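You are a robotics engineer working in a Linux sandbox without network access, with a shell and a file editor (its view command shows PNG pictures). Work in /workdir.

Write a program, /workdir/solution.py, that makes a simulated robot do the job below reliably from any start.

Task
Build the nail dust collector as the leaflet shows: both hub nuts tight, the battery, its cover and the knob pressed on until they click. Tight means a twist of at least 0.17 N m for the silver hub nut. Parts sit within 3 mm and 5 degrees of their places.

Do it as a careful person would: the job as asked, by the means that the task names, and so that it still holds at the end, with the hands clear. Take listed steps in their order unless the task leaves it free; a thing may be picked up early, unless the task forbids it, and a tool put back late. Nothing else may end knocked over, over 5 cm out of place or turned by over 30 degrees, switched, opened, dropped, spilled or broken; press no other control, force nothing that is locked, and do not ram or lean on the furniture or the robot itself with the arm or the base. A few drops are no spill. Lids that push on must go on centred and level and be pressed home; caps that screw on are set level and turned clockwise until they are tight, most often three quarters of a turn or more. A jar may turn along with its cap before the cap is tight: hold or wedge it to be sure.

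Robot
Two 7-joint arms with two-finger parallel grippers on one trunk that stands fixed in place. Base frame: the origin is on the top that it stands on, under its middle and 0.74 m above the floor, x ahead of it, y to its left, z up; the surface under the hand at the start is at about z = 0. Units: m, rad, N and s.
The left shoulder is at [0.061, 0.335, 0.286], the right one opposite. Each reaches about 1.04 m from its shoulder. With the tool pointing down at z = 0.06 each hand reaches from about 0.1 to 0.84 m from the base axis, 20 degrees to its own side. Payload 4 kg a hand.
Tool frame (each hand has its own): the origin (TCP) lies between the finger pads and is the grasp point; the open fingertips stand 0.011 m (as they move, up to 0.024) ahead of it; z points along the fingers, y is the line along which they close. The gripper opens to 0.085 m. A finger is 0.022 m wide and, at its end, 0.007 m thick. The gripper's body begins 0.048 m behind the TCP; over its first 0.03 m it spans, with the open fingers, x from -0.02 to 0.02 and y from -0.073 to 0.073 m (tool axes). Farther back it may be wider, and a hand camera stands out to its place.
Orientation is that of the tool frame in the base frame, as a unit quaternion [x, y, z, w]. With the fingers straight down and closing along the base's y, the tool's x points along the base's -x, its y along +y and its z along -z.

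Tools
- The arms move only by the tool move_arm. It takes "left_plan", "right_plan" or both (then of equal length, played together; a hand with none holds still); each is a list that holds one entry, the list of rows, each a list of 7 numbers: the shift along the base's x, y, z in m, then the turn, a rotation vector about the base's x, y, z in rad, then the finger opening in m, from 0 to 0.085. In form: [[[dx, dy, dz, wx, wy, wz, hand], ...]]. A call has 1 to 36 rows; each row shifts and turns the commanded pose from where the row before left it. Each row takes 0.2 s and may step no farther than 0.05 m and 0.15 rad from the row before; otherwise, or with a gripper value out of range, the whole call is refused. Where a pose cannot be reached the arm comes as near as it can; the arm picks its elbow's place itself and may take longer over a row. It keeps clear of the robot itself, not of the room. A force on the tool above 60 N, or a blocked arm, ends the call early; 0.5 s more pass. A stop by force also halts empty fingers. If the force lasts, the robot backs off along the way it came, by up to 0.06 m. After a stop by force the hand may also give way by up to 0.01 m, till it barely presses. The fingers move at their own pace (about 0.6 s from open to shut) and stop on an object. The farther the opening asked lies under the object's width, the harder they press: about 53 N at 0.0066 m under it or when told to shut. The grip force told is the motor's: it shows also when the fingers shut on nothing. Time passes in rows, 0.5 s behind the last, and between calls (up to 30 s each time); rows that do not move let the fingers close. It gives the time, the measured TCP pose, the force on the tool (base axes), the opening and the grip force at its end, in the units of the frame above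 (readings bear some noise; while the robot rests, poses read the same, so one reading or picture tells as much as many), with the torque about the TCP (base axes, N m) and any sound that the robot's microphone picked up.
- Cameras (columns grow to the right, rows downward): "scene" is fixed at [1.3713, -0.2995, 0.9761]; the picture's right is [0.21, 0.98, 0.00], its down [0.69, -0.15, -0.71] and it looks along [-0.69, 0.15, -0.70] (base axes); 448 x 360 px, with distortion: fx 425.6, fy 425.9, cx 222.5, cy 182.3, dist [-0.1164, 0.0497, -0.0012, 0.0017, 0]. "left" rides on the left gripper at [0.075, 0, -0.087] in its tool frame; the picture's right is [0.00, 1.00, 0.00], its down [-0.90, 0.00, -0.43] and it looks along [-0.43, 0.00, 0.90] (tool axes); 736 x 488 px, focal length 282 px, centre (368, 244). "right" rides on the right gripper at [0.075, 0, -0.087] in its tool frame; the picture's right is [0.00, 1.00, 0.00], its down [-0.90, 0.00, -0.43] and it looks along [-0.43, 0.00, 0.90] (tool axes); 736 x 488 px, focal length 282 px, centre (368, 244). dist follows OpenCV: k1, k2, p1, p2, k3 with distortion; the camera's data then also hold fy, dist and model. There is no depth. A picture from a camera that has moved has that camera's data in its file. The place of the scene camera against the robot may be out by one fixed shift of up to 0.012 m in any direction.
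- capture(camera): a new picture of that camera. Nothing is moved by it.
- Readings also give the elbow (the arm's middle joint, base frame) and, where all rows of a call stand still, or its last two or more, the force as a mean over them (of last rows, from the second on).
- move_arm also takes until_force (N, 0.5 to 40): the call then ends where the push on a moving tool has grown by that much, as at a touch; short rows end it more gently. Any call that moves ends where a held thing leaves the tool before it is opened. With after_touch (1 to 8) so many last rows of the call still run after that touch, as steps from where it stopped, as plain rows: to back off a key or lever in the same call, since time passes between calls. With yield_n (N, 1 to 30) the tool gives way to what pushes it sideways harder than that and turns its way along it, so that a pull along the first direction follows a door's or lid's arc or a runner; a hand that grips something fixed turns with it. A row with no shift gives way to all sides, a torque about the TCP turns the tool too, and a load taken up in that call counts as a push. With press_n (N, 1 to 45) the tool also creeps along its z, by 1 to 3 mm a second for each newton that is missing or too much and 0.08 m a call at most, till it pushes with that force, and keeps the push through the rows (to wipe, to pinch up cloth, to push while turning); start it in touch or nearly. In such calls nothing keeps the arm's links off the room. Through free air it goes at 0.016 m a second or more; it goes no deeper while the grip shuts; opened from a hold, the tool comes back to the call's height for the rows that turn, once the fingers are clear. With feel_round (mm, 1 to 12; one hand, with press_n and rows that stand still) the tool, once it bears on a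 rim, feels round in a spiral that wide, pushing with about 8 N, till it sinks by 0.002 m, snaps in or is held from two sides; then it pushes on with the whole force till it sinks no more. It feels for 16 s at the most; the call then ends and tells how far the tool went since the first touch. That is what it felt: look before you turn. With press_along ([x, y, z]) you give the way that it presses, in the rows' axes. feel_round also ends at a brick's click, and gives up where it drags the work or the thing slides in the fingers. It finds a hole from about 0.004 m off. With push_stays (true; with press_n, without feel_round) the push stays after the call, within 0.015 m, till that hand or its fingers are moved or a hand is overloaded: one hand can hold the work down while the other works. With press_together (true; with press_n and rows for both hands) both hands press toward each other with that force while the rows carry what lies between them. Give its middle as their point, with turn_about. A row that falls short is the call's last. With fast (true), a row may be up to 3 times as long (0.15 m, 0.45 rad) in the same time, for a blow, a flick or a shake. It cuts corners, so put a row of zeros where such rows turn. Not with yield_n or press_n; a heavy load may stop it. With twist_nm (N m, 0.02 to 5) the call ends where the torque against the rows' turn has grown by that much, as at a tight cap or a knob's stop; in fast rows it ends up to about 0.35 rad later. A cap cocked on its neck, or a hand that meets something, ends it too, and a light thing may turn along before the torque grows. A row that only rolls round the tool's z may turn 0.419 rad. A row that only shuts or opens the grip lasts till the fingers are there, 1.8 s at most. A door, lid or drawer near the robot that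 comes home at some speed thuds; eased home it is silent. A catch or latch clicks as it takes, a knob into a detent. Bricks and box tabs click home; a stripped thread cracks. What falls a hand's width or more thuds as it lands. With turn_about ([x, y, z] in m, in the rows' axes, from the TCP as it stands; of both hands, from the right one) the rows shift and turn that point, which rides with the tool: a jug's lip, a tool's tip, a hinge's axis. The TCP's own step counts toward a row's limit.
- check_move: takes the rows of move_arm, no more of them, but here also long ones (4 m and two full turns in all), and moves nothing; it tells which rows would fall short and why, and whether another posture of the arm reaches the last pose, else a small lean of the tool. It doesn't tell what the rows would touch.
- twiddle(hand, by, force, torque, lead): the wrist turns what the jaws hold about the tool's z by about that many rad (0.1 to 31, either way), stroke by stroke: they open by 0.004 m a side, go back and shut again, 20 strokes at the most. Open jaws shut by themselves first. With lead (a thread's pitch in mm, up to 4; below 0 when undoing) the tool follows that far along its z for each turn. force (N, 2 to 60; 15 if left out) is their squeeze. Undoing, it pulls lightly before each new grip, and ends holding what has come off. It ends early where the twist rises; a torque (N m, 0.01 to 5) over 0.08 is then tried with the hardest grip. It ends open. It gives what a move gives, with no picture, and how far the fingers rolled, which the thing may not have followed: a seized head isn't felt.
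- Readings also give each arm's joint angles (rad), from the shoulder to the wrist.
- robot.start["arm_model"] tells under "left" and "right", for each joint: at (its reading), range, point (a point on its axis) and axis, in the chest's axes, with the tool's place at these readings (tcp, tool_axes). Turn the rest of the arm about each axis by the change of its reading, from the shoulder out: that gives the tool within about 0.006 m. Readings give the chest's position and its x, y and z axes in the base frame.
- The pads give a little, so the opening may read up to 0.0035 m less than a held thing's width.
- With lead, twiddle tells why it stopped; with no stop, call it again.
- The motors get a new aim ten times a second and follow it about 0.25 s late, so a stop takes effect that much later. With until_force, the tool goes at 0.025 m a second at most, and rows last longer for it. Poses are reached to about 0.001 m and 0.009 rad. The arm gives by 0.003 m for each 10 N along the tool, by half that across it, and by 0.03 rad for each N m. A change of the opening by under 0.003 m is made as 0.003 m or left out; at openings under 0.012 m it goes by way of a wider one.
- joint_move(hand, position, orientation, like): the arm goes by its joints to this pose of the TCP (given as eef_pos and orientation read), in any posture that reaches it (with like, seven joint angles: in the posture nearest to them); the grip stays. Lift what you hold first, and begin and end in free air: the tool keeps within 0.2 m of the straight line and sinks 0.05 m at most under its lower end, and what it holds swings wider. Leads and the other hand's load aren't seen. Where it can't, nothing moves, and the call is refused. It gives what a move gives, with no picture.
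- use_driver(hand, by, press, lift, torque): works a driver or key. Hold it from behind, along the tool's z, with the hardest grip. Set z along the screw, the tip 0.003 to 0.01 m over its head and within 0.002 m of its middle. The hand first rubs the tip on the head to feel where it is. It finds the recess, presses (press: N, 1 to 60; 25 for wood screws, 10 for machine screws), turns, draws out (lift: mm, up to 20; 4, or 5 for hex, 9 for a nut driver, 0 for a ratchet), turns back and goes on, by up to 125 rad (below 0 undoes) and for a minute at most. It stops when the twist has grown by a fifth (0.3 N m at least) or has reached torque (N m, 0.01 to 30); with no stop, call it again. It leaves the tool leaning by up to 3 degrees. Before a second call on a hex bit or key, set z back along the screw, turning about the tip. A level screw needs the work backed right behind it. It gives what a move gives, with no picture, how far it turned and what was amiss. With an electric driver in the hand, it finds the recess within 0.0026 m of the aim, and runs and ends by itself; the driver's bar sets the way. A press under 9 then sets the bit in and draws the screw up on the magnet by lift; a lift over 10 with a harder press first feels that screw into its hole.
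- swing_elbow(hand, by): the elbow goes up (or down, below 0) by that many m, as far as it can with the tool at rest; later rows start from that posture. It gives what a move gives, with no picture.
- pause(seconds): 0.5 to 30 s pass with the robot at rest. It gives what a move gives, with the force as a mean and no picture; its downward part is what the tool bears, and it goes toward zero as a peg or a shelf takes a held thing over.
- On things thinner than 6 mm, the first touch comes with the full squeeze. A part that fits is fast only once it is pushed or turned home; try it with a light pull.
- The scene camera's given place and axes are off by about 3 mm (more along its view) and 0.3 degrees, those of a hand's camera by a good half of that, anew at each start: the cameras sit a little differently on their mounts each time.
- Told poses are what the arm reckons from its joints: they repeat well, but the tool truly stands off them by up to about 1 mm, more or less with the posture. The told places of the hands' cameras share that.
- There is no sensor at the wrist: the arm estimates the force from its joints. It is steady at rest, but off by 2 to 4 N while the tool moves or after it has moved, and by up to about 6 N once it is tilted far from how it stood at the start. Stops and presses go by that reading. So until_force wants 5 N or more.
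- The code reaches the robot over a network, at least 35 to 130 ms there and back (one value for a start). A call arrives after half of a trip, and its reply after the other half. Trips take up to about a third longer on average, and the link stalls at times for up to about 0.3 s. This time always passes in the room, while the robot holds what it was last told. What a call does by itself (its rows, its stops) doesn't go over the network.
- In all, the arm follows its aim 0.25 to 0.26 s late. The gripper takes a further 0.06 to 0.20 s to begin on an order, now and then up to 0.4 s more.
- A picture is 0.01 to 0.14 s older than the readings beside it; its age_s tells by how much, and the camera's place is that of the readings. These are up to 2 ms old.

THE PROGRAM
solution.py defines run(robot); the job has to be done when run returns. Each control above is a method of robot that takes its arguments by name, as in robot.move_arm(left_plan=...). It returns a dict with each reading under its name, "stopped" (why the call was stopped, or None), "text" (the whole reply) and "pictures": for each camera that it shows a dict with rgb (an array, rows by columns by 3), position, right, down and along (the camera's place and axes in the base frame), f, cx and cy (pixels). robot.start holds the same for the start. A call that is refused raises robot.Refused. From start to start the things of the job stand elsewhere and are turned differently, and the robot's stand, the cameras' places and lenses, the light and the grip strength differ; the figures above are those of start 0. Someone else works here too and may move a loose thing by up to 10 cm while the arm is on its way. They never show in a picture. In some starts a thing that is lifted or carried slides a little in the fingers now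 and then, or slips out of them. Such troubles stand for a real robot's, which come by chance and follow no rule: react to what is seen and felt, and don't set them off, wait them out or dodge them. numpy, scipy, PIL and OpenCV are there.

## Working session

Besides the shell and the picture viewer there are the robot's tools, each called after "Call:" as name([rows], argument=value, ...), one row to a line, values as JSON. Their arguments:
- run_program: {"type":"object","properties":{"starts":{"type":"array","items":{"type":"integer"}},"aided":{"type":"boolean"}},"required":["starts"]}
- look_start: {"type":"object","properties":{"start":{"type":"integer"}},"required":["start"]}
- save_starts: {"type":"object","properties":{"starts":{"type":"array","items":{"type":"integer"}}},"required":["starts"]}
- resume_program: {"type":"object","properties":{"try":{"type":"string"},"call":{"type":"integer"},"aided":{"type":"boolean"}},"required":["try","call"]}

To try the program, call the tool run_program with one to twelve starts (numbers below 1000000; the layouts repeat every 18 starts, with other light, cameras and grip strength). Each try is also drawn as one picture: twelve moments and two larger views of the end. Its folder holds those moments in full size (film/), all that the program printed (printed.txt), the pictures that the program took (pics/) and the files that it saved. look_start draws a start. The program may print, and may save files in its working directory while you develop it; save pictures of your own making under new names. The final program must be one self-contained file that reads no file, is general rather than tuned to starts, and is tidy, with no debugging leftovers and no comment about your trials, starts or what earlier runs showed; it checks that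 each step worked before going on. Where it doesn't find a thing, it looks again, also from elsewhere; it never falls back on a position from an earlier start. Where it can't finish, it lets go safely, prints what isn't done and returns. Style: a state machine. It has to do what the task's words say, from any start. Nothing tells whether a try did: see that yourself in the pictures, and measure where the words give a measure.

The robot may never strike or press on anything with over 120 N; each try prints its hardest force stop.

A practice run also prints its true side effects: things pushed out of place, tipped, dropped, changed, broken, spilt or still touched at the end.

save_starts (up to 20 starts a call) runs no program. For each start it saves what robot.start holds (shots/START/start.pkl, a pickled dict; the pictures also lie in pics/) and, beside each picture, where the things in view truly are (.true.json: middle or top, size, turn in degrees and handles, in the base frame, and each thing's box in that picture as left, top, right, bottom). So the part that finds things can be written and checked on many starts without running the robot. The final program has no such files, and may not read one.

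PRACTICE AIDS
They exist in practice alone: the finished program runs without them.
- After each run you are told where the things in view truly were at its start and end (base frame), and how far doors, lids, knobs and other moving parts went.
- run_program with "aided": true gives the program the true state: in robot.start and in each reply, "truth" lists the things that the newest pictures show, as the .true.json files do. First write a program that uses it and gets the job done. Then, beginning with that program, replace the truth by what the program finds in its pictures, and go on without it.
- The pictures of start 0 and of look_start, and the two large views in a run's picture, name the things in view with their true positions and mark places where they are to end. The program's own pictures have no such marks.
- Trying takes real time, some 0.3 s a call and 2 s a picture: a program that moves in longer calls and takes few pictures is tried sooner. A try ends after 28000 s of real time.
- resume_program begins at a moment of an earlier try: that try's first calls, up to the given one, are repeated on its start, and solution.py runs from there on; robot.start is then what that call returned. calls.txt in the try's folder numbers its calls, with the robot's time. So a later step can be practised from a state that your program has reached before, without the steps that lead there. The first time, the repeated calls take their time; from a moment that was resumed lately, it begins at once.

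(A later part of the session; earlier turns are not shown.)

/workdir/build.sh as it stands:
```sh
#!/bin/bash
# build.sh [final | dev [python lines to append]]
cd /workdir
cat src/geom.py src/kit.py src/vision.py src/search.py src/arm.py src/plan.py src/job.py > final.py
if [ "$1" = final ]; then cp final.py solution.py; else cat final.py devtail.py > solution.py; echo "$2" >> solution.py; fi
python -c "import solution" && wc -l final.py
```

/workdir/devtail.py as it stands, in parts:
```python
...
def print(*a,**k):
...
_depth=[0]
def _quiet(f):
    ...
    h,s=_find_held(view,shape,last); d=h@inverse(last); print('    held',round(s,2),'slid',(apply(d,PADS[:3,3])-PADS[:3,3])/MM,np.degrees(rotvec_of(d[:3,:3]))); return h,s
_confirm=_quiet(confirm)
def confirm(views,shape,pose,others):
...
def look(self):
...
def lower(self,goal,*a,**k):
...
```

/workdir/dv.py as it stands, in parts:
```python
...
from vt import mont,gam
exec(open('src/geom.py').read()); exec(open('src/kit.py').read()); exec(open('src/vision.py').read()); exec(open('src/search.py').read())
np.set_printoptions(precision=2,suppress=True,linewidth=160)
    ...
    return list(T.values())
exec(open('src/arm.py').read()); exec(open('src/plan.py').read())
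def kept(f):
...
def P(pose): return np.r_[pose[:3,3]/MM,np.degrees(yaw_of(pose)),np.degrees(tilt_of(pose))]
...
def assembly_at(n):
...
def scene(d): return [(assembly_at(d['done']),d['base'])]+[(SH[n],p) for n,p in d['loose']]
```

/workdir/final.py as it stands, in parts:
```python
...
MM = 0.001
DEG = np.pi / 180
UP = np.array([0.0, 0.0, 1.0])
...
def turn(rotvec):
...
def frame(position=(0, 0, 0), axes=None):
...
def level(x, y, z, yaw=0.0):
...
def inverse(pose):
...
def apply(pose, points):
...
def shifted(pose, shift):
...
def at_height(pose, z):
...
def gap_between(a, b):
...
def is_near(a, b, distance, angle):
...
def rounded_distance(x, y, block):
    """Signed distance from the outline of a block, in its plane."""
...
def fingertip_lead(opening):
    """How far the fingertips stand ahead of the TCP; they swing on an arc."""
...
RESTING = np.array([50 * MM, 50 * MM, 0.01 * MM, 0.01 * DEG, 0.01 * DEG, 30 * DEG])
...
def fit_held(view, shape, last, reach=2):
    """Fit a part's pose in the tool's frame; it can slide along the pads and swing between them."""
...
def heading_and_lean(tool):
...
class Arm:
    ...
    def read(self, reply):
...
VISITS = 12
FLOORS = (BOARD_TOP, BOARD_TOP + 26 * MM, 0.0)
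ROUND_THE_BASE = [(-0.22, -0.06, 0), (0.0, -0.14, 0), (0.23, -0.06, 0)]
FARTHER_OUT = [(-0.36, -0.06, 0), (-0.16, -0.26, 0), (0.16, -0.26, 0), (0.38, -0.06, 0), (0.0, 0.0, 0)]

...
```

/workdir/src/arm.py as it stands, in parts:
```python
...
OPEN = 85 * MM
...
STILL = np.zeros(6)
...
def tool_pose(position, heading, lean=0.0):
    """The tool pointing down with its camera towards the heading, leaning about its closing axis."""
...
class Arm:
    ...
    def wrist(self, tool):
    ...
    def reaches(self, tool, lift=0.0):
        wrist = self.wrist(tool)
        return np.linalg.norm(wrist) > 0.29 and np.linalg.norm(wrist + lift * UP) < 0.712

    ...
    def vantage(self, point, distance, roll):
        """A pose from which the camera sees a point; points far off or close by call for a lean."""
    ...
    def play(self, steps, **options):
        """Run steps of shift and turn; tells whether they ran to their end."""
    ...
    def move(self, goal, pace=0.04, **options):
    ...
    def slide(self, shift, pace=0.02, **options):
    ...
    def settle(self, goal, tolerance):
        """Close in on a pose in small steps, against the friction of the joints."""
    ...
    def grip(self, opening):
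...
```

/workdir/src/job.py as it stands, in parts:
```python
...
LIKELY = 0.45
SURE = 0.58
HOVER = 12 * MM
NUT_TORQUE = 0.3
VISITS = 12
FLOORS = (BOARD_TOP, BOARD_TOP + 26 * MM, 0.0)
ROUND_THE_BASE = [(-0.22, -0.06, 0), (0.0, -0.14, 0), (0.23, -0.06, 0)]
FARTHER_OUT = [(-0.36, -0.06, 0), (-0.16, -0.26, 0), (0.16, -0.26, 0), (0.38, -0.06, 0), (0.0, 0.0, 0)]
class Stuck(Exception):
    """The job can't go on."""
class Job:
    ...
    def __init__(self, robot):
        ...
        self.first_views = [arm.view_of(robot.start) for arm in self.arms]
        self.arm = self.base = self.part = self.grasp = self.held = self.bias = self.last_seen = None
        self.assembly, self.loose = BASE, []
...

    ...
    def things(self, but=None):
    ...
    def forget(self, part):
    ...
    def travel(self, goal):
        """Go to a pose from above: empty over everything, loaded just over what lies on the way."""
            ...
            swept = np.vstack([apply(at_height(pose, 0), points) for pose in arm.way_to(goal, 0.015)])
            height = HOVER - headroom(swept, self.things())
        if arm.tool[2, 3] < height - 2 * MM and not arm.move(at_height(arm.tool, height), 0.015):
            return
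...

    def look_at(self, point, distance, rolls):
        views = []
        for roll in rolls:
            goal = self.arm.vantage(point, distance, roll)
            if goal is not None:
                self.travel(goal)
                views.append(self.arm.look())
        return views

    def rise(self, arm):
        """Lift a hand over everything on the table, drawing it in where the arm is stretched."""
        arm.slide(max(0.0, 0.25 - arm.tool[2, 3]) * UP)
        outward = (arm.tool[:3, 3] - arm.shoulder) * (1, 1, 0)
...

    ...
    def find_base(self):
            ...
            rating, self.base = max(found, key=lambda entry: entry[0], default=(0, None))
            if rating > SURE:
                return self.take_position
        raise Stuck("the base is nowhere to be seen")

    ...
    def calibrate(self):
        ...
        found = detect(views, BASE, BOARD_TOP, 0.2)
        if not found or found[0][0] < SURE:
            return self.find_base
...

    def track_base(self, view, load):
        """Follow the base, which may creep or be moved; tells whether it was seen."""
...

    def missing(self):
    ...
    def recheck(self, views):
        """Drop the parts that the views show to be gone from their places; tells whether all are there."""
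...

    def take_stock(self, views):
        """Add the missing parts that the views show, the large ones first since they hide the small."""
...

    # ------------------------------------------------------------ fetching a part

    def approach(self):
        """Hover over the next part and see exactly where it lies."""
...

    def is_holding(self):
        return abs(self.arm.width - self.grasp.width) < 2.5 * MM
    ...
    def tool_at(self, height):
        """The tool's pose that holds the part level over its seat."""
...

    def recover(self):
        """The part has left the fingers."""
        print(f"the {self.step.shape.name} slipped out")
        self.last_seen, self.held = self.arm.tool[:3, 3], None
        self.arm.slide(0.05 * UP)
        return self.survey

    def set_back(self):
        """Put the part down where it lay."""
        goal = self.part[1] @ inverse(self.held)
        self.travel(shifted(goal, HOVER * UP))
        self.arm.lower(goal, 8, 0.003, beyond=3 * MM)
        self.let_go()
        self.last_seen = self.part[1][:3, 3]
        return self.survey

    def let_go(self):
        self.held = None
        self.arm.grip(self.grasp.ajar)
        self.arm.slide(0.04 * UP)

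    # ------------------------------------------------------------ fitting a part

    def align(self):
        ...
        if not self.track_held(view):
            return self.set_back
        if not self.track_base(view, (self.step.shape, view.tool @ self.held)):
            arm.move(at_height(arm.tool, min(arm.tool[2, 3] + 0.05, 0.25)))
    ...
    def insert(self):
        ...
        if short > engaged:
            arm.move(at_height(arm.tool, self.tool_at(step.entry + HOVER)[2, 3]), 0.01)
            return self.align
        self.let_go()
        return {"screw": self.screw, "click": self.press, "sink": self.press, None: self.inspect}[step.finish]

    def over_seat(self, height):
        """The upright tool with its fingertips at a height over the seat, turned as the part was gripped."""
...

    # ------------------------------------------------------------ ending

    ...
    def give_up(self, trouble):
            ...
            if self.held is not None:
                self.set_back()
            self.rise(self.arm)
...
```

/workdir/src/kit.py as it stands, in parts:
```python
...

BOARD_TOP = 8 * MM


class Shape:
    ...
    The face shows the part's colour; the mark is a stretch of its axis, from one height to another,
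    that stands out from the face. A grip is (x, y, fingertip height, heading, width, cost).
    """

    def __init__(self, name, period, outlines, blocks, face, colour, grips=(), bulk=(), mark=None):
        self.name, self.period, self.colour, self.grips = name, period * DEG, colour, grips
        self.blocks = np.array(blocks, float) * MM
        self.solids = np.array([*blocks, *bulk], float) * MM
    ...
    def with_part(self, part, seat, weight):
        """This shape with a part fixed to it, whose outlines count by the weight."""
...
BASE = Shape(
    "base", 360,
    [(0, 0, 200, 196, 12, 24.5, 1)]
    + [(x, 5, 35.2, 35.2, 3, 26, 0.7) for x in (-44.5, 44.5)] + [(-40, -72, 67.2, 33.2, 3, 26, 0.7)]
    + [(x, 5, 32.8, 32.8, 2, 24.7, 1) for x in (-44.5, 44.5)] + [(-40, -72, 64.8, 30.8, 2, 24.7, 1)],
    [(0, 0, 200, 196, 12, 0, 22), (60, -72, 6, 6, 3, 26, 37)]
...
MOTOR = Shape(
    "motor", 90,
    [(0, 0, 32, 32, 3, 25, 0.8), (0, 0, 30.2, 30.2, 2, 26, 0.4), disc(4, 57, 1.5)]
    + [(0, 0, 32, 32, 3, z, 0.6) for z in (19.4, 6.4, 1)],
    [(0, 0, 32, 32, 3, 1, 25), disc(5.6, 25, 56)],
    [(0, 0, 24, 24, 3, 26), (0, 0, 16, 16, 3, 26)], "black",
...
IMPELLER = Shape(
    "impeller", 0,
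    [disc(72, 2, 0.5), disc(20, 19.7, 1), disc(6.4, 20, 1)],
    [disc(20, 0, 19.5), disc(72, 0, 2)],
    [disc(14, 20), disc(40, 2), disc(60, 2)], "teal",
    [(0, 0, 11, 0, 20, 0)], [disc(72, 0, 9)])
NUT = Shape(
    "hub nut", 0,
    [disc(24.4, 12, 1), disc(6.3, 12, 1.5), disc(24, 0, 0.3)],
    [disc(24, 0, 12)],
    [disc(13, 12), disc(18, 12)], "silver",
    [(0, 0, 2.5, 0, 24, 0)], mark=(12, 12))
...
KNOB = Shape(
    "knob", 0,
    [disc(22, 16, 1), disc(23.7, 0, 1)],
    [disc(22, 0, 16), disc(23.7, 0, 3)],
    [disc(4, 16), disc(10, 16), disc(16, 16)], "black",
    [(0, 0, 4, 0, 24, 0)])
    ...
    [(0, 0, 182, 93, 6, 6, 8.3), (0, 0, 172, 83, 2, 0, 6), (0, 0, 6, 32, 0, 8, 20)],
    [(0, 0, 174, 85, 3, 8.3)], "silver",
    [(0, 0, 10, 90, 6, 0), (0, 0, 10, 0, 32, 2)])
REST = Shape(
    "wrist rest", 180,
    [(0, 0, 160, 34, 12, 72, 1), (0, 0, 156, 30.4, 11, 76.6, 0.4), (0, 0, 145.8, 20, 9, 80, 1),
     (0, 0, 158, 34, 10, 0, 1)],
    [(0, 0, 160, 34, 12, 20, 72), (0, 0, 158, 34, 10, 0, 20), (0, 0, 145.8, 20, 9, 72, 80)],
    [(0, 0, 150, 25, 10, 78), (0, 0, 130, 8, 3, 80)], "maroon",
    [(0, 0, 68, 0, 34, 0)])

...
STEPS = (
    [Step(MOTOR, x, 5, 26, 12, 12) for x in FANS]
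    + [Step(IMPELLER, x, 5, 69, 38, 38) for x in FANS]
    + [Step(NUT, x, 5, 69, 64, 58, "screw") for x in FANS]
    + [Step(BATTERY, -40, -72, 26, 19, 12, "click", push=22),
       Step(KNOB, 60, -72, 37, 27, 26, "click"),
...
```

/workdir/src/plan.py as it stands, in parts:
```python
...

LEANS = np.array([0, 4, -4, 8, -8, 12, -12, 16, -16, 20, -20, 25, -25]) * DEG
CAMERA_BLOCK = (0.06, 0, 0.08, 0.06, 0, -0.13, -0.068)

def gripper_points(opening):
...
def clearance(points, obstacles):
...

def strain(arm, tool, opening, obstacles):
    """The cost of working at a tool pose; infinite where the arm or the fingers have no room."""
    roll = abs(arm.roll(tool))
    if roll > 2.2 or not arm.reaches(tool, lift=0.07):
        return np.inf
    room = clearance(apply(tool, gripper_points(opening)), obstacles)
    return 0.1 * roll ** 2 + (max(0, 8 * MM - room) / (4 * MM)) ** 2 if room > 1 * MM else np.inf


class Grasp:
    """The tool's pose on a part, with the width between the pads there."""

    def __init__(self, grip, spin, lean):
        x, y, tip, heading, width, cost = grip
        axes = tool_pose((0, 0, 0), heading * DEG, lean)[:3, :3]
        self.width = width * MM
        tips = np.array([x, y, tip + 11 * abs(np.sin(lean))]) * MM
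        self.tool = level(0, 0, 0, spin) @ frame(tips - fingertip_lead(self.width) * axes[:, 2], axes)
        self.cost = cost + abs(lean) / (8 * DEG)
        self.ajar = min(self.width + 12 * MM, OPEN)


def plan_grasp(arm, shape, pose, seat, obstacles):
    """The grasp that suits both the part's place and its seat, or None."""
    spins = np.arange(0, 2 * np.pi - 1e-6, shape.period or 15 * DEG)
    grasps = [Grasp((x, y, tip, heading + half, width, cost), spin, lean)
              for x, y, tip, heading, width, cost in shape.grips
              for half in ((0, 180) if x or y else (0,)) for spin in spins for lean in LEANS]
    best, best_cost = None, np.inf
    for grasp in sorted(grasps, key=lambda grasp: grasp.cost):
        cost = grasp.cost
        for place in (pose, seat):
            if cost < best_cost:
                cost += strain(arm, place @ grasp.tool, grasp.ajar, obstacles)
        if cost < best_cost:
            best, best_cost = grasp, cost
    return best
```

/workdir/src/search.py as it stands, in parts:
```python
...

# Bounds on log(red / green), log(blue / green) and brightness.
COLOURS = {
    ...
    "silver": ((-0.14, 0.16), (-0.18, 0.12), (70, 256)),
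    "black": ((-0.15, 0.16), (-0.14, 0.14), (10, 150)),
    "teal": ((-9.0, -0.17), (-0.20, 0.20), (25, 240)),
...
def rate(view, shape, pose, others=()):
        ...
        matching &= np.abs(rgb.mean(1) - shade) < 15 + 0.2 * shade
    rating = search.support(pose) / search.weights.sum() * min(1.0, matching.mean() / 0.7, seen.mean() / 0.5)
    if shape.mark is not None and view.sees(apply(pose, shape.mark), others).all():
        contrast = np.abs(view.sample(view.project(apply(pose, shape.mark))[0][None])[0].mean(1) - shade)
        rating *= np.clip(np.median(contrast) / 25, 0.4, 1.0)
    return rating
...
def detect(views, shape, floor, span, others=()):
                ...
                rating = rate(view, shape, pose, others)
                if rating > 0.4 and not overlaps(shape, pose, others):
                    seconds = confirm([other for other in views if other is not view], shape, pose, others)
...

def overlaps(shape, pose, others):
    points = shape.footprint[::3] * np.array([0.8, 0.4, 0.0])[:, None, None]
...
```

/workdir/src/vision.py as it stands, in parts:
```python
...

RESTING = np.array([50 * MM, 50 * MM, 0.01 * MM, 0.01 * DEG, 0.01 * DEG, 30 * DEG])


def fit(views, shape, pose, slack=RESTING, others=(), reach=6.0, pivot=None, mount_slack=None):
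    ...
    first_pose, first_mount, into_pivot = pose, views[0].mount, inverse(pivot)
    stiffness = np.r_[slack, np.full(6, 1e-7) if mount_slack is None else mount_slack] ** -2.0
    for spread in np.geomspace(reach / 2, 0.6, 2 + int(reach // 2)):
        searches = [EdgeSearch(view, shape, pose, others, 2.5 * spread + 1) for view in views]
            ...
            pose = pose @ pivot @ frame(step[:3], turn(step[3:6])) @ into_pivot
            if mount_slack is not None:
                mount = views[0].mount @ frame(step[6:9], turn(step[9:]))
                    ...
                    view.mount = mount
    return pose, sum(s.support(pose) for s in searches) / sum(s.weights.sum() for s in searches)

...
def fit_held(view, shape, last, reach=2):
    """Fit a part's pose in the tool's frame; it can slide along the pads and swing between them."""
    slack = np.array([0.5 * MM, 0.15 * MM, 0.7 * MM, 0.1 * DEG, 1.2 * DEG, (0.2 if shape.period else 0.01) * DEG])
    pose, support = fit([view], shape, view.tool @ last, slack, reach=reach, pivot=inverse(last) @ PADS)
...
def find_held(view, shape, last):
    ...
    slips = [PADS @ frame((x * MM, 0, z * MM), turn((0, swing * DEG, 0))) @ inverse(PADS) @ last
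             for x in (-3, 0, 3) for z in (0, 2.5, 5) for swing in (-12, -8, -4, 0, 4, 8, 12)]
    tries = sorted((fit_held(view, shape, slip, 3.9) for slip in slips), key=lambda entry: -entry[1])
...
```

```bash
cd /workdir && cp -r src src_old3 && python - <<'E'
def sub(f,*pairs):
    s=open(f).read()
    for a,b in pairs:
        assert s.count(a)==1,(f,a,s.count(a))
        s=s.replace(a,b)
    open(f,'w').write(s)

sub('src/kit.py',
('''    that stands out from the face. A grip is (x, y, fingertip height, heading, width, cost).
''','''    that stands out from the face. A grip is (x, y, fingertip height, heading, width, cost).
    The clarity is the share of the outlines that shows against the part's own colour.
'''),
('grips=(), bulk=(), mark=None):','grips=(), bulk=(), mark=None, clarity=1.0):'),
('''        self.name, self.period, self.colour, self.grips = name, period * DEG, colour, grips
''','''        self.name, self.period, self.colour, self.grips, self.clarity = name, period * DEG, colour, grips, clarity
'''),
('[(0, 0, 174, 85, 3, 8.3)], "silver",','[(0, 0, 174, 85, 3, 8.3)], "steel",'),
('    [(0, 0, 68, 0, 34, 0)])','    [(0, 0, 68, 0, 34, 0)], clarity=0.8)'))

sub('src/vision.py',
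('''    stiffness = np.r_[slack, np.full(6, 1e-7) if mount_slack is None else mount_slack] ** -2.0
''','''    stiffness = np.r_[slack[:5], slack[5] if shape.period else 1e-7, mount_slack or [1e-7] * 6] ** -2.0
'''),
('            if mount_slack is not None:','            if mount_slack:'),
('    return pose, sum(s.support(pose) for s in searches) / sum(s.weights.sum() for s in searches)',
 '    return pose, sum(s.support(pose) for s in searches) / sum(s.weights.sum() for s in searches) / shape.clarity'),
('1.2 * DEG, (0.2 if shape.period else 0.01) * DEG])','1.2 * DEG, 0.2 * DEG])'),
('for x in (-3, 0, 3) for z in (0, 2.5, 5) for swing in (-12, -8, -4, 0, 4, 8, 12)]','for x in (-2.5, 0, 2.5) for z in (0, 2.5, 5, 7.5, 10) for swing in (-8, -4, 0, 4, 8)]'),
('''0.01 * DEG, 0.01 * DEG, 30 * DEG])
''','''0.01 * DEG, 0.01 * DEG, 30 * DEG])
LEANING = np.array([20 * MM, 20 * MM, 6 * MM, 8 * DEG, 8 * DEG, 20 * DEG])
'''))

sub('src/search.py',
('''    "black":''','''    "steel": ((-0.14, 0.16), (-0.18, 0.12), (60, 256)),
    "black":'''),
('''    rating = search.support(pose) / search.weights.sum() * min(1.0, matching.mean() / 0.7, seen.mean() / 0.5)
''','''    rating = search.support(pose) / search.weights.sum() / shape.clarity
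    rating *= min(1.0, matching.mean() / 0.7, seen.mean() / 0.5)
'''),
('np.clip(np.median(contrast) / 25, 0.4, 1.0)','np.clip(np.percentile(contrast, 75) / 25, 0.4, 1.0)'),
('if rating > 0.4 and not overlaps','if rating > 0.35 and not overlaps'),
('''def overlaps(''','''def pin_down(views, shape, rough, others):
    """The rating and pose of a part that close views show; it may lean, as over the board's edge."""
    def rated(pose):
        ratings = confirm(views, shape, pose, others)
        return np.sum(ratings) / max(len(ratings), 2), pose

    def best(poses):
        return max(map(rated, poses), key=lambda entry: entry[0], default=(0.0, rough))

    uprights = [pose for floor in FLOORS for _, pose in detect(views, shape, floor, 0.04, others)[:1]]
    upright = best(fit(views, shape, pose, others=others, reach=3)[0] for pose in uprights)
    middle = frame(shape.height * UP)
    leans = [(0, 0, 0)] + [np.array([np.cos(way), np.sin(way), 0]) * min(5 * MM / shape.radius, 15 * DEG)
                           for way in np.arange(6) * np.pi / 3]
    starts = [pose @ middle @ frame(axes=turn(lean)) @ inverse(middle) for pose in (rough, upright[1]) for lean in leans]
    leaning = best(fit(views, shape, start, LEANING, others, reach=10)[0] for start in starts)
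    return leaning if leaning[0] > upright[0] + 0.06 else upright


def overlaps('''),
('''# Bounds on log''','''FLOORS = (BOARD_TOP, BOARD_TOP + 26 * MM, 0.0)

# Bounds on log'''))
E
cat > t5.py <<'E'
exec(open('dv.py').read())
import time
for run,sh,xy in (('014_start6',MOTOR,(.228,.291)),('014_start7',IMPELLER,(.288,.163)),('014_start9',IMPELLER,(.193,.199)),('014_start9',MOTOR,(.316,.236)),('014_start13',REST,(.795,.187)),('014_start13',KNOB,(.505,.25)),('014_start13',NUT,(.64,.257))):
    L=[]
    for f in sorted(glob.glob(f'runs/{run}/v*.pkl')):
        v,d=kept(f)
        if d['state'] in('survey','approach') and sight(v,sh,level(*xy,.008))>.9 and (d['done']==0 or 'start13' not in run and sh is not MOTOR or 'start6' in run): L.append((np.linalg.norm(v.camera[:3,3]-[*xy,.02]),v))
    L.sort(key=lambda e:e[0]); V=[]
    for a,v in L:
        if all(np.linalg.norm(v.camera[:3,3]-w.camera[:3,3])>.05 for w in V) and len(V)<3: V.append(v)
    F=[e for fl in FLOORS for e in detect(V,sh,fl,.25) if np.hypot(*(e[1][:2,3]-xy))<.02]
    r0,p0=max(F,key=lambda e:e[0]); t=time.time(); r,p=pin_down(V,sh,p0,()); print(run,sh.name,len(V),round(r0,2),P(p0),'->',round(r,2),P(p),apply(p,[0,0,sh.top/2])*1e3,round(time.time()-t,1))
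E
python t5.py
```

```text
014_start6 motor 3 0.51 [229.14 292.55  -0.    30.43   0.  ] -> 0.71 [235.41 292.68   6.86  28.61  16.39] [227.82 290.46  33.72] 3.7
014_start7 impeller 3 0.43 [289.09 162.96  -0.    -0.     0.  ] -> 0.82 [417.78  60.2    8.    -0.     0.  ] [417.78  60.2   17.75] 1.7
014_start9 impeller 3 0.49 [190.26 199.44  -0.    -0.     0.  ] -> 0.84 [314.65  98.26   8.    -0.     0.  ] [314.65  98.26  17.75] 2.0
014_start9 motor 3 0.72 [315.65 236.57   8.    36.94   0.  ] -> 0.73 [373.33 180.62   8.    52.04   0.  ] [373.33 180.62  36.  ] 3.8
014_start13 wrist rest 2 0.72 [794.65 187.1    8.     2.32   0.  ] -> 0.72 [794.63 187.32   8.     2.3    0.  ] [794.63 187.32  48.  ] 2.4
014_start13 knob 3 0.82 [505.25 249.51   8.     0.     0.  ] -> 0.82 [505.07 249.45   7.84   0.03   0.76] [505.14 249.54  15.83] 1.7
014_start13 hub nut 3 0.83 [639.98 257.02   8.     0.     0.  ] -> 0.8 [579.82 254.64   8.    -0.     0.  ] [579.82 254.64  14.  ] 1.7
```

```bash
cd /workdir && python - <<'E'
s=open('src/search.py').read()
a=s.index('def pin_down'); b=s.index('def overlaps(')
s=s[:a]+'''def pin_down(views, shape, rough, others):
    """The rating and pose of a part that close views show; it may lean, as over the board's edge."""
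    def best(starts, slack):
        poses = [fit(views, shape, start, slack, others, reach=10)[0] for start in starts]
        ratings = [confirm(views, shape, pose, others) for pose in poses]
        return max(((sum(r) / max(len(r), 2), pose) for r, pose in zip(ratings, poses)), key=lambda entry: entry[0])

    middle, lean = frame(shape.height * UP), min(5 * MM / shape.radius, 15 * DEG)
    tilts = [frame(axes=turn((lean * np.cos(way), lean * np.sin(way), 0))) for way in np.arange(6) * np.pi / 3]
    upright = best([at_height(rough, floor) for floor in FLOORS], RESTING)
    leaning = best([rough @ middle @ tilt @ inverse(middle) for tilt in [frame()] + tilts], LEANING)
    return leaning if leaning[0] > upright[0] + 0.06 else upright


'''+s[b:]
open('src/search.py','w').write(s)
E
python t5.py
```

```text
014_start6 motor 3 0.51 [229.14 292.55  -0.    30.43   0.  ] -> 0.71 [235.41 292.68   6.86  28.61  16.39] [227.82 290.46  33.72] 1.4
014_start7 impeller 3 0.43 [289.09 162.96  -0.    -0.     0.  ] -> 0.83 [289.31 162.93   6.58   0.69  10.31] [288.06 164.16  16.17] 1.0
014_start9 impeller 3 0.49 [190.26 199.44  -0.    -0.     0.  ] -> 0.84 [194.89 197.4    8.47   0.23  12.75] [193.35 198.91  17.98] 1.0
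014_start9 motor 3 0.72 [315.65 236.57   8.    36.94   0.  ] -> 0.72 [315.87 236.36   8.    36.88   0.  ] [315.87 236.36  36.  ] 1.5
014_start13 wrist rest 2 0.72 [794.65 187.1    8.     2.32   0.  ] -> 0.72 [794.62 187.32   8.     2.3    0.  ] [794.62 187.32  48.  ] 1.0
014_start13 knob 3 0.82 [505.25 249.51   8.     0.     0.  ] -> 0.82 [505.16 249.59   8.     0.     0.  ] [505.16 249.59  16.  ] 0.7
014_start13 hub nut 3 0.83 [639.98 257.02   8.     0.     0.  ] -> 0.83 [639.72 257.14   8.     0.     0.  ] [639.72 257.14  14.  ] 0.7
```

```bash
cd /workdir && cat > t.py <<'E'
exec(open('dv.py').read())
d=pickle.load(open('shots/6/start.pkl','rb')); m=d['arm_model']['left']
for k,v in m.items(): print(k,np.round(v,3).tolist())
Pp=np.array(m['point']); print(np.linalg.norm(np.diff(Pp,axis=0),axis=1))
import re
for run in sorted(glob.glob('runs/01[34]_start*')):
    S=[pickle.load(open(g,'rb')) for g in sorted(glob.glob(run+'/s[0-9]*.pkl'))]; out=''
    for s in S:
        if s['state']=='carry':
            a=s['arms'][s['arm']]; w=np.linalg.norm(a['tool'][:3,3]-.31*a['tool'][:3,2]-a['shoulder']); l=np.degrees(np.linalg.norm(heading_and_lean(a['tool'])[1]))
            if w<.31: out+=f"{s['part'][0][:5]} w{w:.3f} l{l:.0f} q{np.round(a['joints'],2).tolist()}; "
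    if out: print(run[5:],out)
E
python t.py
```

```text
at [0.68, 0.518, 1.122, 1.601, -0.476, 1.327, -2.633]
range [[-3.054, 3.054], [-2.199, 2.199], [-3.054, 3.054], [0.035, 2.531], [-3.054, 3.054], [-2.042, 2.042], [-3.054, 3.054]]
point [[0.06, 0.33, -0.128], [0.063, 0.334, 0.0], [0.148, 0.274, 0.183], [0.232, 0.203, 0.363], [0.41, 0.296, 0.31], [0.5, 0.346, 0.284], [0.5, 0.346, 0.117]]
axis [[0.0, 0.0, -1.0], [0.628, 0.778, 0.0], [0.385, -0.311, 0.869], [-0.336, 0.829, 0.446], [0.847, 0.473, -0.241], [-0.487, 0.873, 0.001], [-0.0, 0.001, -1.0]]Traceback (most recent call last):
  File "/workdir/t.py", line 3, in <module>
    for k,v in m.items(): print(k,np.round(v,3).tolist())
                                  ~~~~~~~~^^^^^
    return _wrapfunc(a, 'round', decimals=decimals, out=out)
    return _wrapit(obj, method, *args, **kwds)
    result = getattr(arr, method)(*args, **kwds)
numpy._core._exceptions._UFuncOutputCastingError: Cannot cast ufunc 'multiply' output from dtype('float64') to dtype('bool') with casting rule 'same_kind'
```

```bash
cd /workdir && sed -i 's/^for k,v in m.items().*$/print({k:v for k,v in m.items() if k not in ("at","range","point","axis")})/' t.py && python t.py
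```

```text
{'slides': [False, False, False, False, False, False, False], 'tcp': [0.5001, 0.3466, -0.0252], 'tool_axes': [[-1.0, -0.0002, 0.0003], [-0.0002, 1.0, 0.0014], [-0.0003, 0.0014, -1.0]]}
[0.13 0.21 0.21 0.21 0.11 0.17]
013_start1 grill w0.292 l8 q[0.15, 0.51, 0.03, 2.38, -0.07, 0.4, -0.03]; wrist w0.298 l0 q[0.52, 0.3, -0.03, 2.36, 0.02, 0.48, -0.53]; 
013_start2 motor w0.293 l4 q[0.44, 0.49, 0.32, 2.38, -0.31, 0.36, 0.91]; impel w0.304 l4 q[0.76, 0.52, 0.32, 2.35, -0.4, 0.4, 0.39]; 
014_start13 motor w0.296 l12 q[0.44, 0.5, 0.08, 2.37, 0.1, 0.48, 0.33]; impel w0.308 l12 q[0.58, 0.53, -0.03, 2.32, 0.01, 0.5, -0.04]; 
014_start14 grill w0.291 l8 q[0.17, 0.51, 0.02, 2.38, -0.08, 0.39, -0.06]; wrist w0.305 l0 q[0.54, 0.31, -0.03, 2.33, 0.02, 0.5, -0.57]; 
014_start3 motor w0.296 l4 q[0.46, 0.49, 0.33, 2.37, -0.37, 0.39, 0.64]; impel w0.303 l4 q[0.72, 0.52, 0.28, 2.35, -0.37, 0.39, 0.42]; 
```

```bash
cd /workdir && cat > ed.py <<'E'
def sub(f,*pairs):
    s=open(f).read()
    for a,b in pairs:
        assert s.count(a)==1,(f,a,s.count(a))
        s=s.replace(a,b)
    open(f,'w').write(s)
def between(f,a,b,new):
    s=open(f).read(); assert s.count(a)==1,(f,a,s.count(a)); i=s.index(a); j=s.index(b,i+1) if b else len(s)
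    open(f,'w').write(s[:i]+new+s[j:])
E
python - <<'E'
from ed import *
sub('src/kit.py',('BOARD_TOP = 8 * MM\n','BOARD_TOP = 8 * MM\nBOARD = np.array([0, -62, 650, 340, 20]) * MM\n'))
sub('src/arm.py',('np.linalg.norm(wrist) > 0.29','np.linalg.norm(wrist) > 0.26'))
sub('src/plan.py',('''LEANS = np.array([0, 4, -4, 8, -8, 12, -12, 16, -16, 20, -20, 25, -25]) * DEG
''',''))
between('src/plan.py','def strain(',None,'''def strain(arm, tool, opening, obstacles):
    """The cost of working at a tool pose; infinite where the arm or the fingers have no room."""
    roll, points = abs(arm.roll(tool)), apply(tool, gripper_points(opening))
    if roll > 2.2 or not arm.reaches(tool, lift=0.07) or points[:, 2].min() < 1 * MM:
        return np.inf
    room = clearance(points, obstacles)
    folded = max(0, 0.29 - np.linalg.norm(arm.wrist(tool))) / 0.015
    cramped = max(0, 8 * MM - room) / (4 * MM)
    return 0.1 * roll ** 2 + folded ** 2 + cramped ** 2 + 10 * abs(tool[2, 1]) if room > 1 * MM else np.inf


def free_places(arm, shape, board, obstacles):
    """Level poses, turned every way, at the handiest spot of the board that has room for a part."""
    def room(pose):
        outline = apply(pose, shape.footprint[::3])
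        inside = -rounded_distance(*apply(inverse(board), outline).T[:2], BOARD).max()
        return -1.0 if overlaps(shape, pose, obstacles) else min(inside, clearance(outline, obstacles), 20 * MM)

    spots = [board @ level(x, y, 0) for x in np.arange(-0.3, 0.31, 0.02) for y in np.arange(-0.2, 0.1, 0.02)]
    spot = max(spots, key=lambda pose: room(pose) - 0.05 * abs(gap_between(pose, frame(arm.shoulder)) - 0.48))
    return [pose for pose in (spot @ level(0, 0, 0, k * np.pi / 4) for k in range(8)) if room(pose) > 5 * MM]


class Grasp:
    """The tool's pose on a part, with the width between the pads there.

    A makeshift grasp may lean steeply, and serves only to stand the part in a handier place.
    """

    def __init__(self, grip, spin, lean, makeshift):
        x, y, tip, heading, width, cost = grip
        axes = tool_pose((0, 0, 0), heading * DEG, lean)[:3, :3]
        self.width, self.makeshift = width * MM, makeshift
        tips = np.array([x, y, tip + 11 * abs(np.sin(lean))]) * MM
        self.tool = level(0, 0, 0, spin) @ frame(tips - fingertip_lead(self.width) * axes[:, 2], axes)
        self.cost = cost + abs(lean) / (8 * DEG) + 20 * makeshift
        self.ajar = min(self.width + 12 * MM, OPEN)


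def plan_grasp(arm, shape, pose, ends, obstacles, makeshift=False):
    """The grasp that best suits both the part's pose and one of those that it may end in, or None."""
    spins = np.arange(0, 2 * np.pi - 1e-6, shape.period or 15 * DEG)
    leans = np.arange(-48, 49, 4) if makeshift else np.arange(-24, 25, 4)
    grasps = [Grasp((x, y, tip, heading + half, width, cost), spin, lean * DEG, makeshift)
              for x, y, tip, heading, width, cost in shape.grips
              for half in ((0, 180) if x or y else (0,)) for spin in spins for lean in leans]
    best, best_cost = None, np.inf
    for grasp in sorted(grasps, key=lambda grasp: grasp.cost):
        cost = grasp.cost
        for places in ([pose], ends):
            if cost < best_cost:
                cost += min((strain(arm, place @ grasp.tool, grasp.ajar, obstacles) for place in places), default=np.inf)
        if cost < best_cost:
            best, best_cost = grasp, cost
    return best
''')

J='src/job.py'
sub(J,('SURE = 0.58\n','SURE = 0.58\nPLAIN = 0.68\n'),('VISITS = 12\nFLOORS = (BOARD_TOP, BOARD_TOP + 26 * MM, 0.0)\n','VISITS = 16\n'),
('self.arm = self.base = self.part','self.arm = self.board = self.base = self.part'),
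('''            height = HOVER - headroom(swept, self.things())
''','''            height = HOVER - min(headroom(swept, self.things()), swept[:, 2].min() - BOARD_TOP)
'''))
between(J,'    def look_at(','    def rise(','''    def look_at(self, point, distance, rolls):
        """Views of a point from a distance, or from farther off where things stand in the way."""
        views = []
        for roll in rolls:
            for goal in (self.arm.vantage(point, distance + more, roll) for more in (0, 0.03, 0.06, 0.09)):
                if goal is not None and headroom(apply(goal, gripper_points(OPEN)), self.things()) > 0.015:
                    self.travel(goal)
                    views.append(self.arm.look())
                    break
        return views

''')
sub(J,('''            if rating > SURE:
                return self.take_position''','''            if rating > LIKELY:
                return self.take_position'''))
between(J,'''        if not found or found[0][0] < SURE:''','    def track_base(','''        if not found:
            return self.find_base
        self.base = found[0][1]
        for distance, roll in ((0.22, 1.7), (0.16, 0.6), (0.22, -0.6), (0.16, -1.7)):
            views += self.look_at(apply(self.base, BASE.top * UP), distance, [roll])
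        turns = [fit(views, BASE, self.base @ level(0, 0, 0, k * np.pi / 2), reach=10) for k in range(4)]
        self.base, _ = fit(views, BASE, max(turns, key=lambda entry: entry[1])[0], reach=10,
                           mount_slack=[0.4 * MM] * 3 + [0.04 * DEG] * 3)
        ratings = confirm(views, BASE, self.base, ())
        if len(ratings) < 3 or min(ratings) < LIKELY or np.mean(ratings) < SURE:
            return self.find_base
        self.arm.mount, self.board = views[0].mount, self.base
        return self.survey

''')
between(J,'    def take_stock(','    # ------------------------------------------------------------ fetching','''    def is_wanted(self, shape, pose):
        """The leaflet stands behind the board, and its drawings look much like the parts."""
        behind = (inverse(self.board) @ pose)[1, 3] > 0.16
        return shape in self.missing() and not behind and not overlaps(shape, pose, self.things())

    def take_stock(self, views):
        """Add the missing parts that the views show, the large ones first since they hide the small.

        What isn't plain to see gets a close look, and so do strays, which may have come to rest anywhere.
        """
        strays, doubts = len(self.missing()) < 4, []
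        for shape in sorted(self.missing(), key=lambda shape: -shape.radius * shape.top):
            found = [entry for floor in (FLOORS if strays else [BOARD_TOP])
                     for entry in detect(views, shape, floor, 0.2, self.things())]
            for rating, pose in sorted(found, key=lambda entry: -entry[0]):
                if rating > PLAIN and not strays and self.is_wanted(shape, pose):
                    self.loose.append((shape, pose))
                else:
                    doubts.append((rating, shape, pose))
        examined = []
        for _, shape, pose in sorted(doubts, key=lambda entry: -entry[0]):
            again = any(shape is other and gap_between(pose, place) < 10 * MM for other, place in examined)
            if self.is_wanted(shape, pose) and not again and len(examined) < 5:
                examined.append((shape, pose))
                close = self.look_at(apply(pose, shape.height * UP), 0.2, (1.3, 0, -1.3))
                rating, pose = pin_down(close, shape, pose, self.things())
                if rating > SURE and self.is_wanted(shape, pose):
                    self.loose.append((shape, pose))

    def survey(self):
        """Look for the missing parts: where one was last seen, then round the base, then farther out."""
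        self.arm.opening = OPEN
        rounds = [apply(self.board, ROUND_THE_BASE), apply(self.board, FARTHER_OUT)]
        if self.last_seen is not None:
            rounds.insert(0, [self.last_seen * (1, 1, 0)])
        roll = 0.5 + 0.3 * (self.visits["survey"] % 3)
        for points in rounds:
            views = [view for point in points for view in self.look_at(point, 0.29, (roll, -roll))]
            self.recheck(views)
            self.take_stock(views)
            if not self.missing():
                break
        if all(shape is not self.step.shape for shape, _ in self.loose):
            raise Stuck(f"the {self.step.shape.name} is nowhere to be seen")
        return self.approach

''')
between(J,'    def approach(','    def is_holding(','''    def plan(self, part):
        (shape, pose), others = part, self.things(but=part)
        return (plan_grasp(self.arm, shape, pose, [self.step.place(self.base, pose, self.step.stop)], others)
                or plan_grasp(self.arm, shape, pose, free_places(self.arm, shape, self.board, others), others, True))

    def hover(self, pose):
        return pose @ self.grasp.tool @ frame(-0.06 * UP)

    def approach(self):
        """Hover over the next part and see exactly where it lies."""
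        arm, shape = self.arm, self.step.shape
        plans = [(part, self.plan(part)) for part in self.loose if part[0] is shape]
        plans = [(part, grasp) for part, grasp in plans if grasp]
        if not plans:
            if shape in self.missing():
                return self.survey
            raise Stuck(f"there is no way to grasp the {shape.name}")
        part, self.grasp = min(plans, key=lambda plan: plan[1].cost + 5 * gap_between(plan[0][1], self.base))
        arm.opening = self.grasp.ajar
        self.travel(self.hover(part[1]))
        view = arm.look()
        self.forget(part)
        pose = fit([view], *part, others=self.things(), reach=6)[0]
        rating = rate(view, shape, pose, self.things())
        for rival, place in detect([view], shape, BOARD_TOP, 0.12, self.things())[:1]:
            if rival > max(rating, LIKELY):
                self.last_seen = place[:3, 3]
                return self.survey
        if rating < LIKELY:
            return self.survey
        self.part = (shape, pose)
        self.loose.append(self.part)
        if not self.recheck([view]):
            return self.survey
        return self.pick if is_near(pose, part[1], 5 * MM, 5 * DEG) else self.approach

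    def pick(self):
        """Grip the part, and see how it sits in the fingers while it still rests on the board."""
        arm, (shape, pose) = self.arm, self.part
        goal = pose @ self.grasp.tool
        arm.move(self.hover(pose))
        if arm.lower(goal, 8) < 2.5 * MM:
            arm.settle(goal, 0.8 * MM)
            arm.grip(self.grasp.width - 7 * MM)
            view, others = arm.look(), self.things(but=self.part)
            resting, support = fit([view], shape, pose, others=others, reach=4)
            if self.is_holding() and support > LIKELY and gap_between(resting, pose) < 4 * MM:
                self.forget(self.part)
                self.held = inverse(view.tool) @ resting
                self.bias = inverse(fit_held(view, shape, self.held)[0]) @ self.held
                return self.set_down if self.grasp.makeshift else self.carry
            arm.grip(self.grasp.ajar)
        arm.move(self.hover(pose), 0.02)
        return self.approach

''')
between(J,'    def recover(','    def let_go(','''    def recover(self):
        """The part has left the fingers; over its seat it may have dropped right in."""
        print(f"the {self.step.shape.name} slipped out")
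        over_seat = gap_between(self.tool_at(0), self.arm.tool) < 15 * MM
        self.last_seen, self.held = self.arm.tool[:3, 3], None
        self.arm.slide(0.05 * UP)
        return self.inspect if over_seat else self.survey

    def set_down(self):
        """Stand the part on a free place of the board."""
        arm = self.arm
        places = free_places(arm, self.step.shape, self.board, self.things()) or [self.part[1]]
        goal = min((place @ inverse(self.held) for place in places),
                   key=lambda goal: strain(arm, goal, self.grasp.ajar, self.things()))
        self.travel(shifted(goal, HOVER * UP))
        if not self.is_holding():
            return self.recover
        arm.lower(goal, 8, 0.003, beyond=2 * MM)
        self.last_seen = arm.tool[:3, 3]
        self.let_go()
        return self.survey

''')
sub(J,('            return self.set_back\n','            return self.set_down\n'),('                self.set_back()','                self.set_down()'),
('''HOVER)[2, 3]), 0.01)
            return self.align
        self.let_go()
        return {"screw": self.screw, "click": self.press, "sink": self.press, None: self.inspect}[step.finish]
''','''HOVER)[2, 3]), 0.01)
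            return self.align if self.visits["insert"] % 3 else self.set_down
        self.let_go()
        return self.inspect
'''))
between(J,'    def over_seat(','    # ------------------------------------------------------------ ending','''    def is_seated(self, view):
        step = self.step
        self.track_base(view, (step.shape, step.place(self.base, self.part[1], step.stop)))
        for height in (step.stop, step.seat[2]):
            seat = step.place(self.base, self.part[1], height)
            pose = fit([view], step.shape, seat, others=self.things(), reach=3)[0]
            if rate(view, step.shape, pose, self.things()) > LIKELY and is_near(pose, seat, 3 * MM, 5 * DEG):
                return True
        return False

    def inspect(self):
        """See that the part has gone onto its seat, if need be from several sides."""
        step, self.arm.opening = self.step, OPEN
        top = apply(self.base, step.seat + step.shape.height * UP)
        if any(self.is_seated(view) for roll in (0, 1.3, -1.3) for view in self.look_at(top, 0.19, [roll])):
            return {"screw": self.screw, "click": self.press, "sink": self.press, None: self.tick_off}[step.finish]
        self.last_seen = top
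        return self.survey

    def over_seat(self, height, gap=0.0):
        """Bring the fingertips to a gap above a height over the seat; gives the pose without the gap."""
        arm = self.arm
        goal = arm.upright(apply(self.base, np.r_[self.step.seat[:2], height + fingertip_lead(arm.opening)]))
        arm.move(at_height(goal, max(arm.tool[2, 3], goal[2, 3] + gap)), 0.01)
        arm.lower(shifted(goal, gap * UP), 8)
        arm.settle(at_height(goal, arm.tool[2, 3]), 0.7 * MM)
        return goal

    def touch_top(self):
        """Feel with the shut fingertips how far the part stands above its home."""
        step = self.step
        self.arm.grip(0)
        goal = self.over_seat(step.seat[2] + step.shape.top, step.stop - step.seat[2] + 5 * MM)
        return self.arm.lower(goal, 6, 0.002, beyond=5 * MM)

    def press(self):
        """Push harder bit by bit, giving way sideways so that the base stays put, until the part clicks."""
        arm, clicks = self.arm, self.step.finish == "click"
        if self.touch_top() < -3.5 * MM:
            return self.inspect
        for _ in range(20):
            if (clicks and "snap" in arm.sounds) or arm.force[2] > (52 if clicks else 12):
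                break
            arm.play([np.r_[0.12 * MM * arm.force[:2], -2 * MM, 0, 0, 0], STILL, STILL])
        arm.slide((0.35 * MM * max(arm.force[2], 0) + 8 * MM) * UP, 0.01)
        home = self.touch_top() < 3 * MM
        arm.slide(0.03 * UP)
        if home and (not clicks or "snap" in arm.sounds):
            return self.tick_off
        if self.visits["press"] >= 4:
            raise Stuck(f"the {self.step.shape.name} doesn't go home")
        return self.inspect

    def turn_nut(self, by):
        """Take the nut afresh and turn it; tells how far it went and whether it came up tight."""
        arm = self.arm
        arm.grip(self.grasp.ajar)
        self.over_seat(self.step.seat[2] + 2.5 * MM)
        reply = arm.read(self.robot.twiddle(hand=arm.side, by=by, force=15, torque=NUT_TORQUE, lead=int(np.sign(by))))
        return abs(reply["fingers rolled"]), "torque asked for" in str(reply["stopped"])

    def screw(self):
        """Run the nut down. It is tight when it resists the torque again at once, and stands at its home."""
        rolled, tight = self.turn_nut(13.0)
        if not tight or rolled > 0.45:
            return self.screw
        self.arm.slide(0.02 * UP)
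        home = self.touch_top() < 2.5 * MM
        self.arm.slide(0.02 * UP)
        if home:
            return self.tick_off
        self.turn_nut(-13.0)
        return self.screw

    def tick_off(self):
        step = self.step
        print(f"step {self.done + 1}: {step.shape.name} fitted")
        self.assembly = self.assembly.with_part(step.shape, step.seat, step.weight)
        self.done, self.visits, self.arm.sounds = self.done + 1, Counter(), ""
        return self.approach if self.done < len(STEPS) else self.withdraw

''')
sub('devtail.py',("_confirm=_quiet(confirm)","""_pin=_quiet(pin_down)
def pin_down(views,shape,rough,others):
    r,p=_pin(views,shape,rough,others); print('    pin',shape.name,len(views),round(r,2),P(rough),P(p)); return r,p
_rate=rate
def rate(view,shape,pose,others=()):
    r=_rate(view,shape,pose,others)
    if not _depth[0]: print('    rate',shape.name,round(r,2))
    return r
_confirm=_quiet(confirm)"""))
E
./build.sh dev ""; cat > t6.py <<'E'
exec(open('dv.py').read())
import collections,time
# inspection: positives (inspect views) and negatives (seat still empty in earlier inspect views)
R=collections.defaultdict(list)
for run in sorted(glob.glob('runs/01[34]_start*')):
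    for f in sorted(glob.glob(run+'/v*.pkl')):
        v,d=kept(f)
        if d['state']!='inspect': continue
        for k in (0,1):
            n=d['done']+k
            if n>13: continue
            st=STEPS[n]; T=[(assembly_at(n),d['base'])]+scene(d)[1:]; best=(0,0)
            for h in (st.stop,st.seat[2]):
                seat=st.place(d['base'],d['base'],h); p=fit([v],st.shape,seat,others=T,reach=3)[0]
                best=max(best,(rate(v,st.shape,p,T),gap_between(p,seat)/MM))
            R[st.shape.name,k].append(best)
for (n,k),l in sorted(R.items()):
    A=np.array(l); print(n,'empty' if k else 'seated',len(l),np.percentile(A[:,0],[0,10,50,100]),'' if k else np.sort(A[:,1])[-3:])
# planning for the tilted parts
class A(Arm):
    def __init__(s,side): s.shoulder=np.array([.061,.335*side,.286])
for run,side,sh,xy in (('014_start6',1,MOTOR,(.228,.291)),('014_start7',-1,IMPELLER,(.288,.163)),('014_start9',-1,IMPELLER,(.193,.199))):
    V=[kept(f) for f in sorted(glob.glob(f'runs/{run}/v*.pkl'))]; d=V[-1][1]
    V=sorted((v for v,_ in V if sight(v,sh,level(*xy,.008))>.9),key=lambda v:np.linalg.norm(v.camera[:3,3]-[*xy,.02]))[:6]
    r,p=pin_down(V,sh,level(*xy,.004,30*DEG),()); T=scene(d); st=STEPS[d['done']]; arm=A(side); t=time.time()
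    F=free_places(arm,sh,d['base'],T); print(run,P(p),'free',len(F),P(F[0]),time.time()-t)
    for g in (plan_grasp(arm,sh,p,[st.place(d['base'],p,st.stop)],T),plan_grasp(arm,sh,p,F,T,True)):
        if g: t_=p@g.tool; print('   ',g.cost,np.degrees(heading_and_lean(g.tool)[1]),'world',np.degrees(heading_and_lean(t_)[1]),'roll',arm.roll(t_),'w',np.linalg.norm(arm.wrist(t_)),'strain',strain(arm,t_,g.ajar,T),time.time()-t)
        else: print('    none')
E
python t6.py
```

```text
1274 final.py
battery seated 11 [0.78 0.79 0.82 0.87] [0.4  0.47 0.59]
battery empty 11 [0.   0.   0.04 0.06] 
battery cover seated 11 [0.72 0.75 0.8  0.83] [0.54 0.59 0.74]
battery cover empty 11 [0.08 0.09 0.17 0.2 ] 
filter seated 21 [0.68 0.8  0.91 0.95] [3.18 3.45 3.45]
filter empty 22 [0. 0. 0. 0.] 
grille seated 10 [0.74 0.78 0.82 0.89] [0.57 0.78 1.37]
grille empty 10 [0.   0.   0.01 0.06] 
hub nut seated 22 [0.36 0.37 0.38 0.97] [0.5 0.8 2.6]
hub nut empty 22 [0.   0.   0.02 0.13] 
impeller seated 24 [0.8  0.84 0.87 0.95] [0.98 1.   1.  ]
impeller empty 26 [0. 0. 0. 0.] 
knob seated 11 [0.81 0.85 0.9  0.92] [0.54 0.54 0.7 ]
knob empty 11 [0.   0.   0.   0.04] 
motor seated 27 [0.57 0.62 0.66 0.72] [0.56 0.59 0.6 ]
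motor empty 14 [0.   0.09 0.13 0.61] 
shroud seated 11 [0.74 0.78 0.83 0.89] [0.58 0.62 0.68]
shroud empty 11 [0.04 0.04 0.05 0.14] 
wrist rest seated 9 [0.82 0.82 0.84 0.92] [1.13 1.36 1.58]
wrist rest empty 10 [0. 0. 0. 0.] 
014_start6 [235.82 292.36   6.61  28.85  17.55] free 8 [ 545.76  252.      8.02 -179.6     0.02] 0.20584678649902344
    none
    25.5 [  0. -44.   0.] world [ -6.58 -27.48  -0.  ] roll 0.2637683969436888 w 0.2964939289542762 strain 1.1097965705767898 0.3227989673614502
014_start7 [289.23 163.03   6.28  30.68  10.21] free 8 [414.06  40.7    7.98 136.01   0.01] 0.21521925926208496
    0.0 [0. 0. 0.] world [  0.21 -10.2    0.  ] roll 1.1271505597039901 w 0.5755507388893208 strain 0.16305565000328526 0.3465700149536133
    20.0 [0. 0. 0.] world [  0.21 -10.2    0.  ] roll 1.1271505597039901 w 0.5755507388893208 strain 0.16305565000328526 0.3477787971496582
014_start9 [194.88 197.52   8.33  30.24  12.85] free 8 [310.28  79.37   7.98 136.07   0.01] 0.21305441856384277
    0.0 [0. 0. 0.] world [ -0.1  -12.85   0.  ] roll 0.923597652033834 w 0.594263085082021 strain 0.10314289061480739 0.34296250343322754
    20.0 [0. 0. 0.] world [ -0.1  -12.85   0.  ] roll 0.923597652033834 w 0.594263085082021 strain 0.10314289061480739 0.3443629741668701
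```

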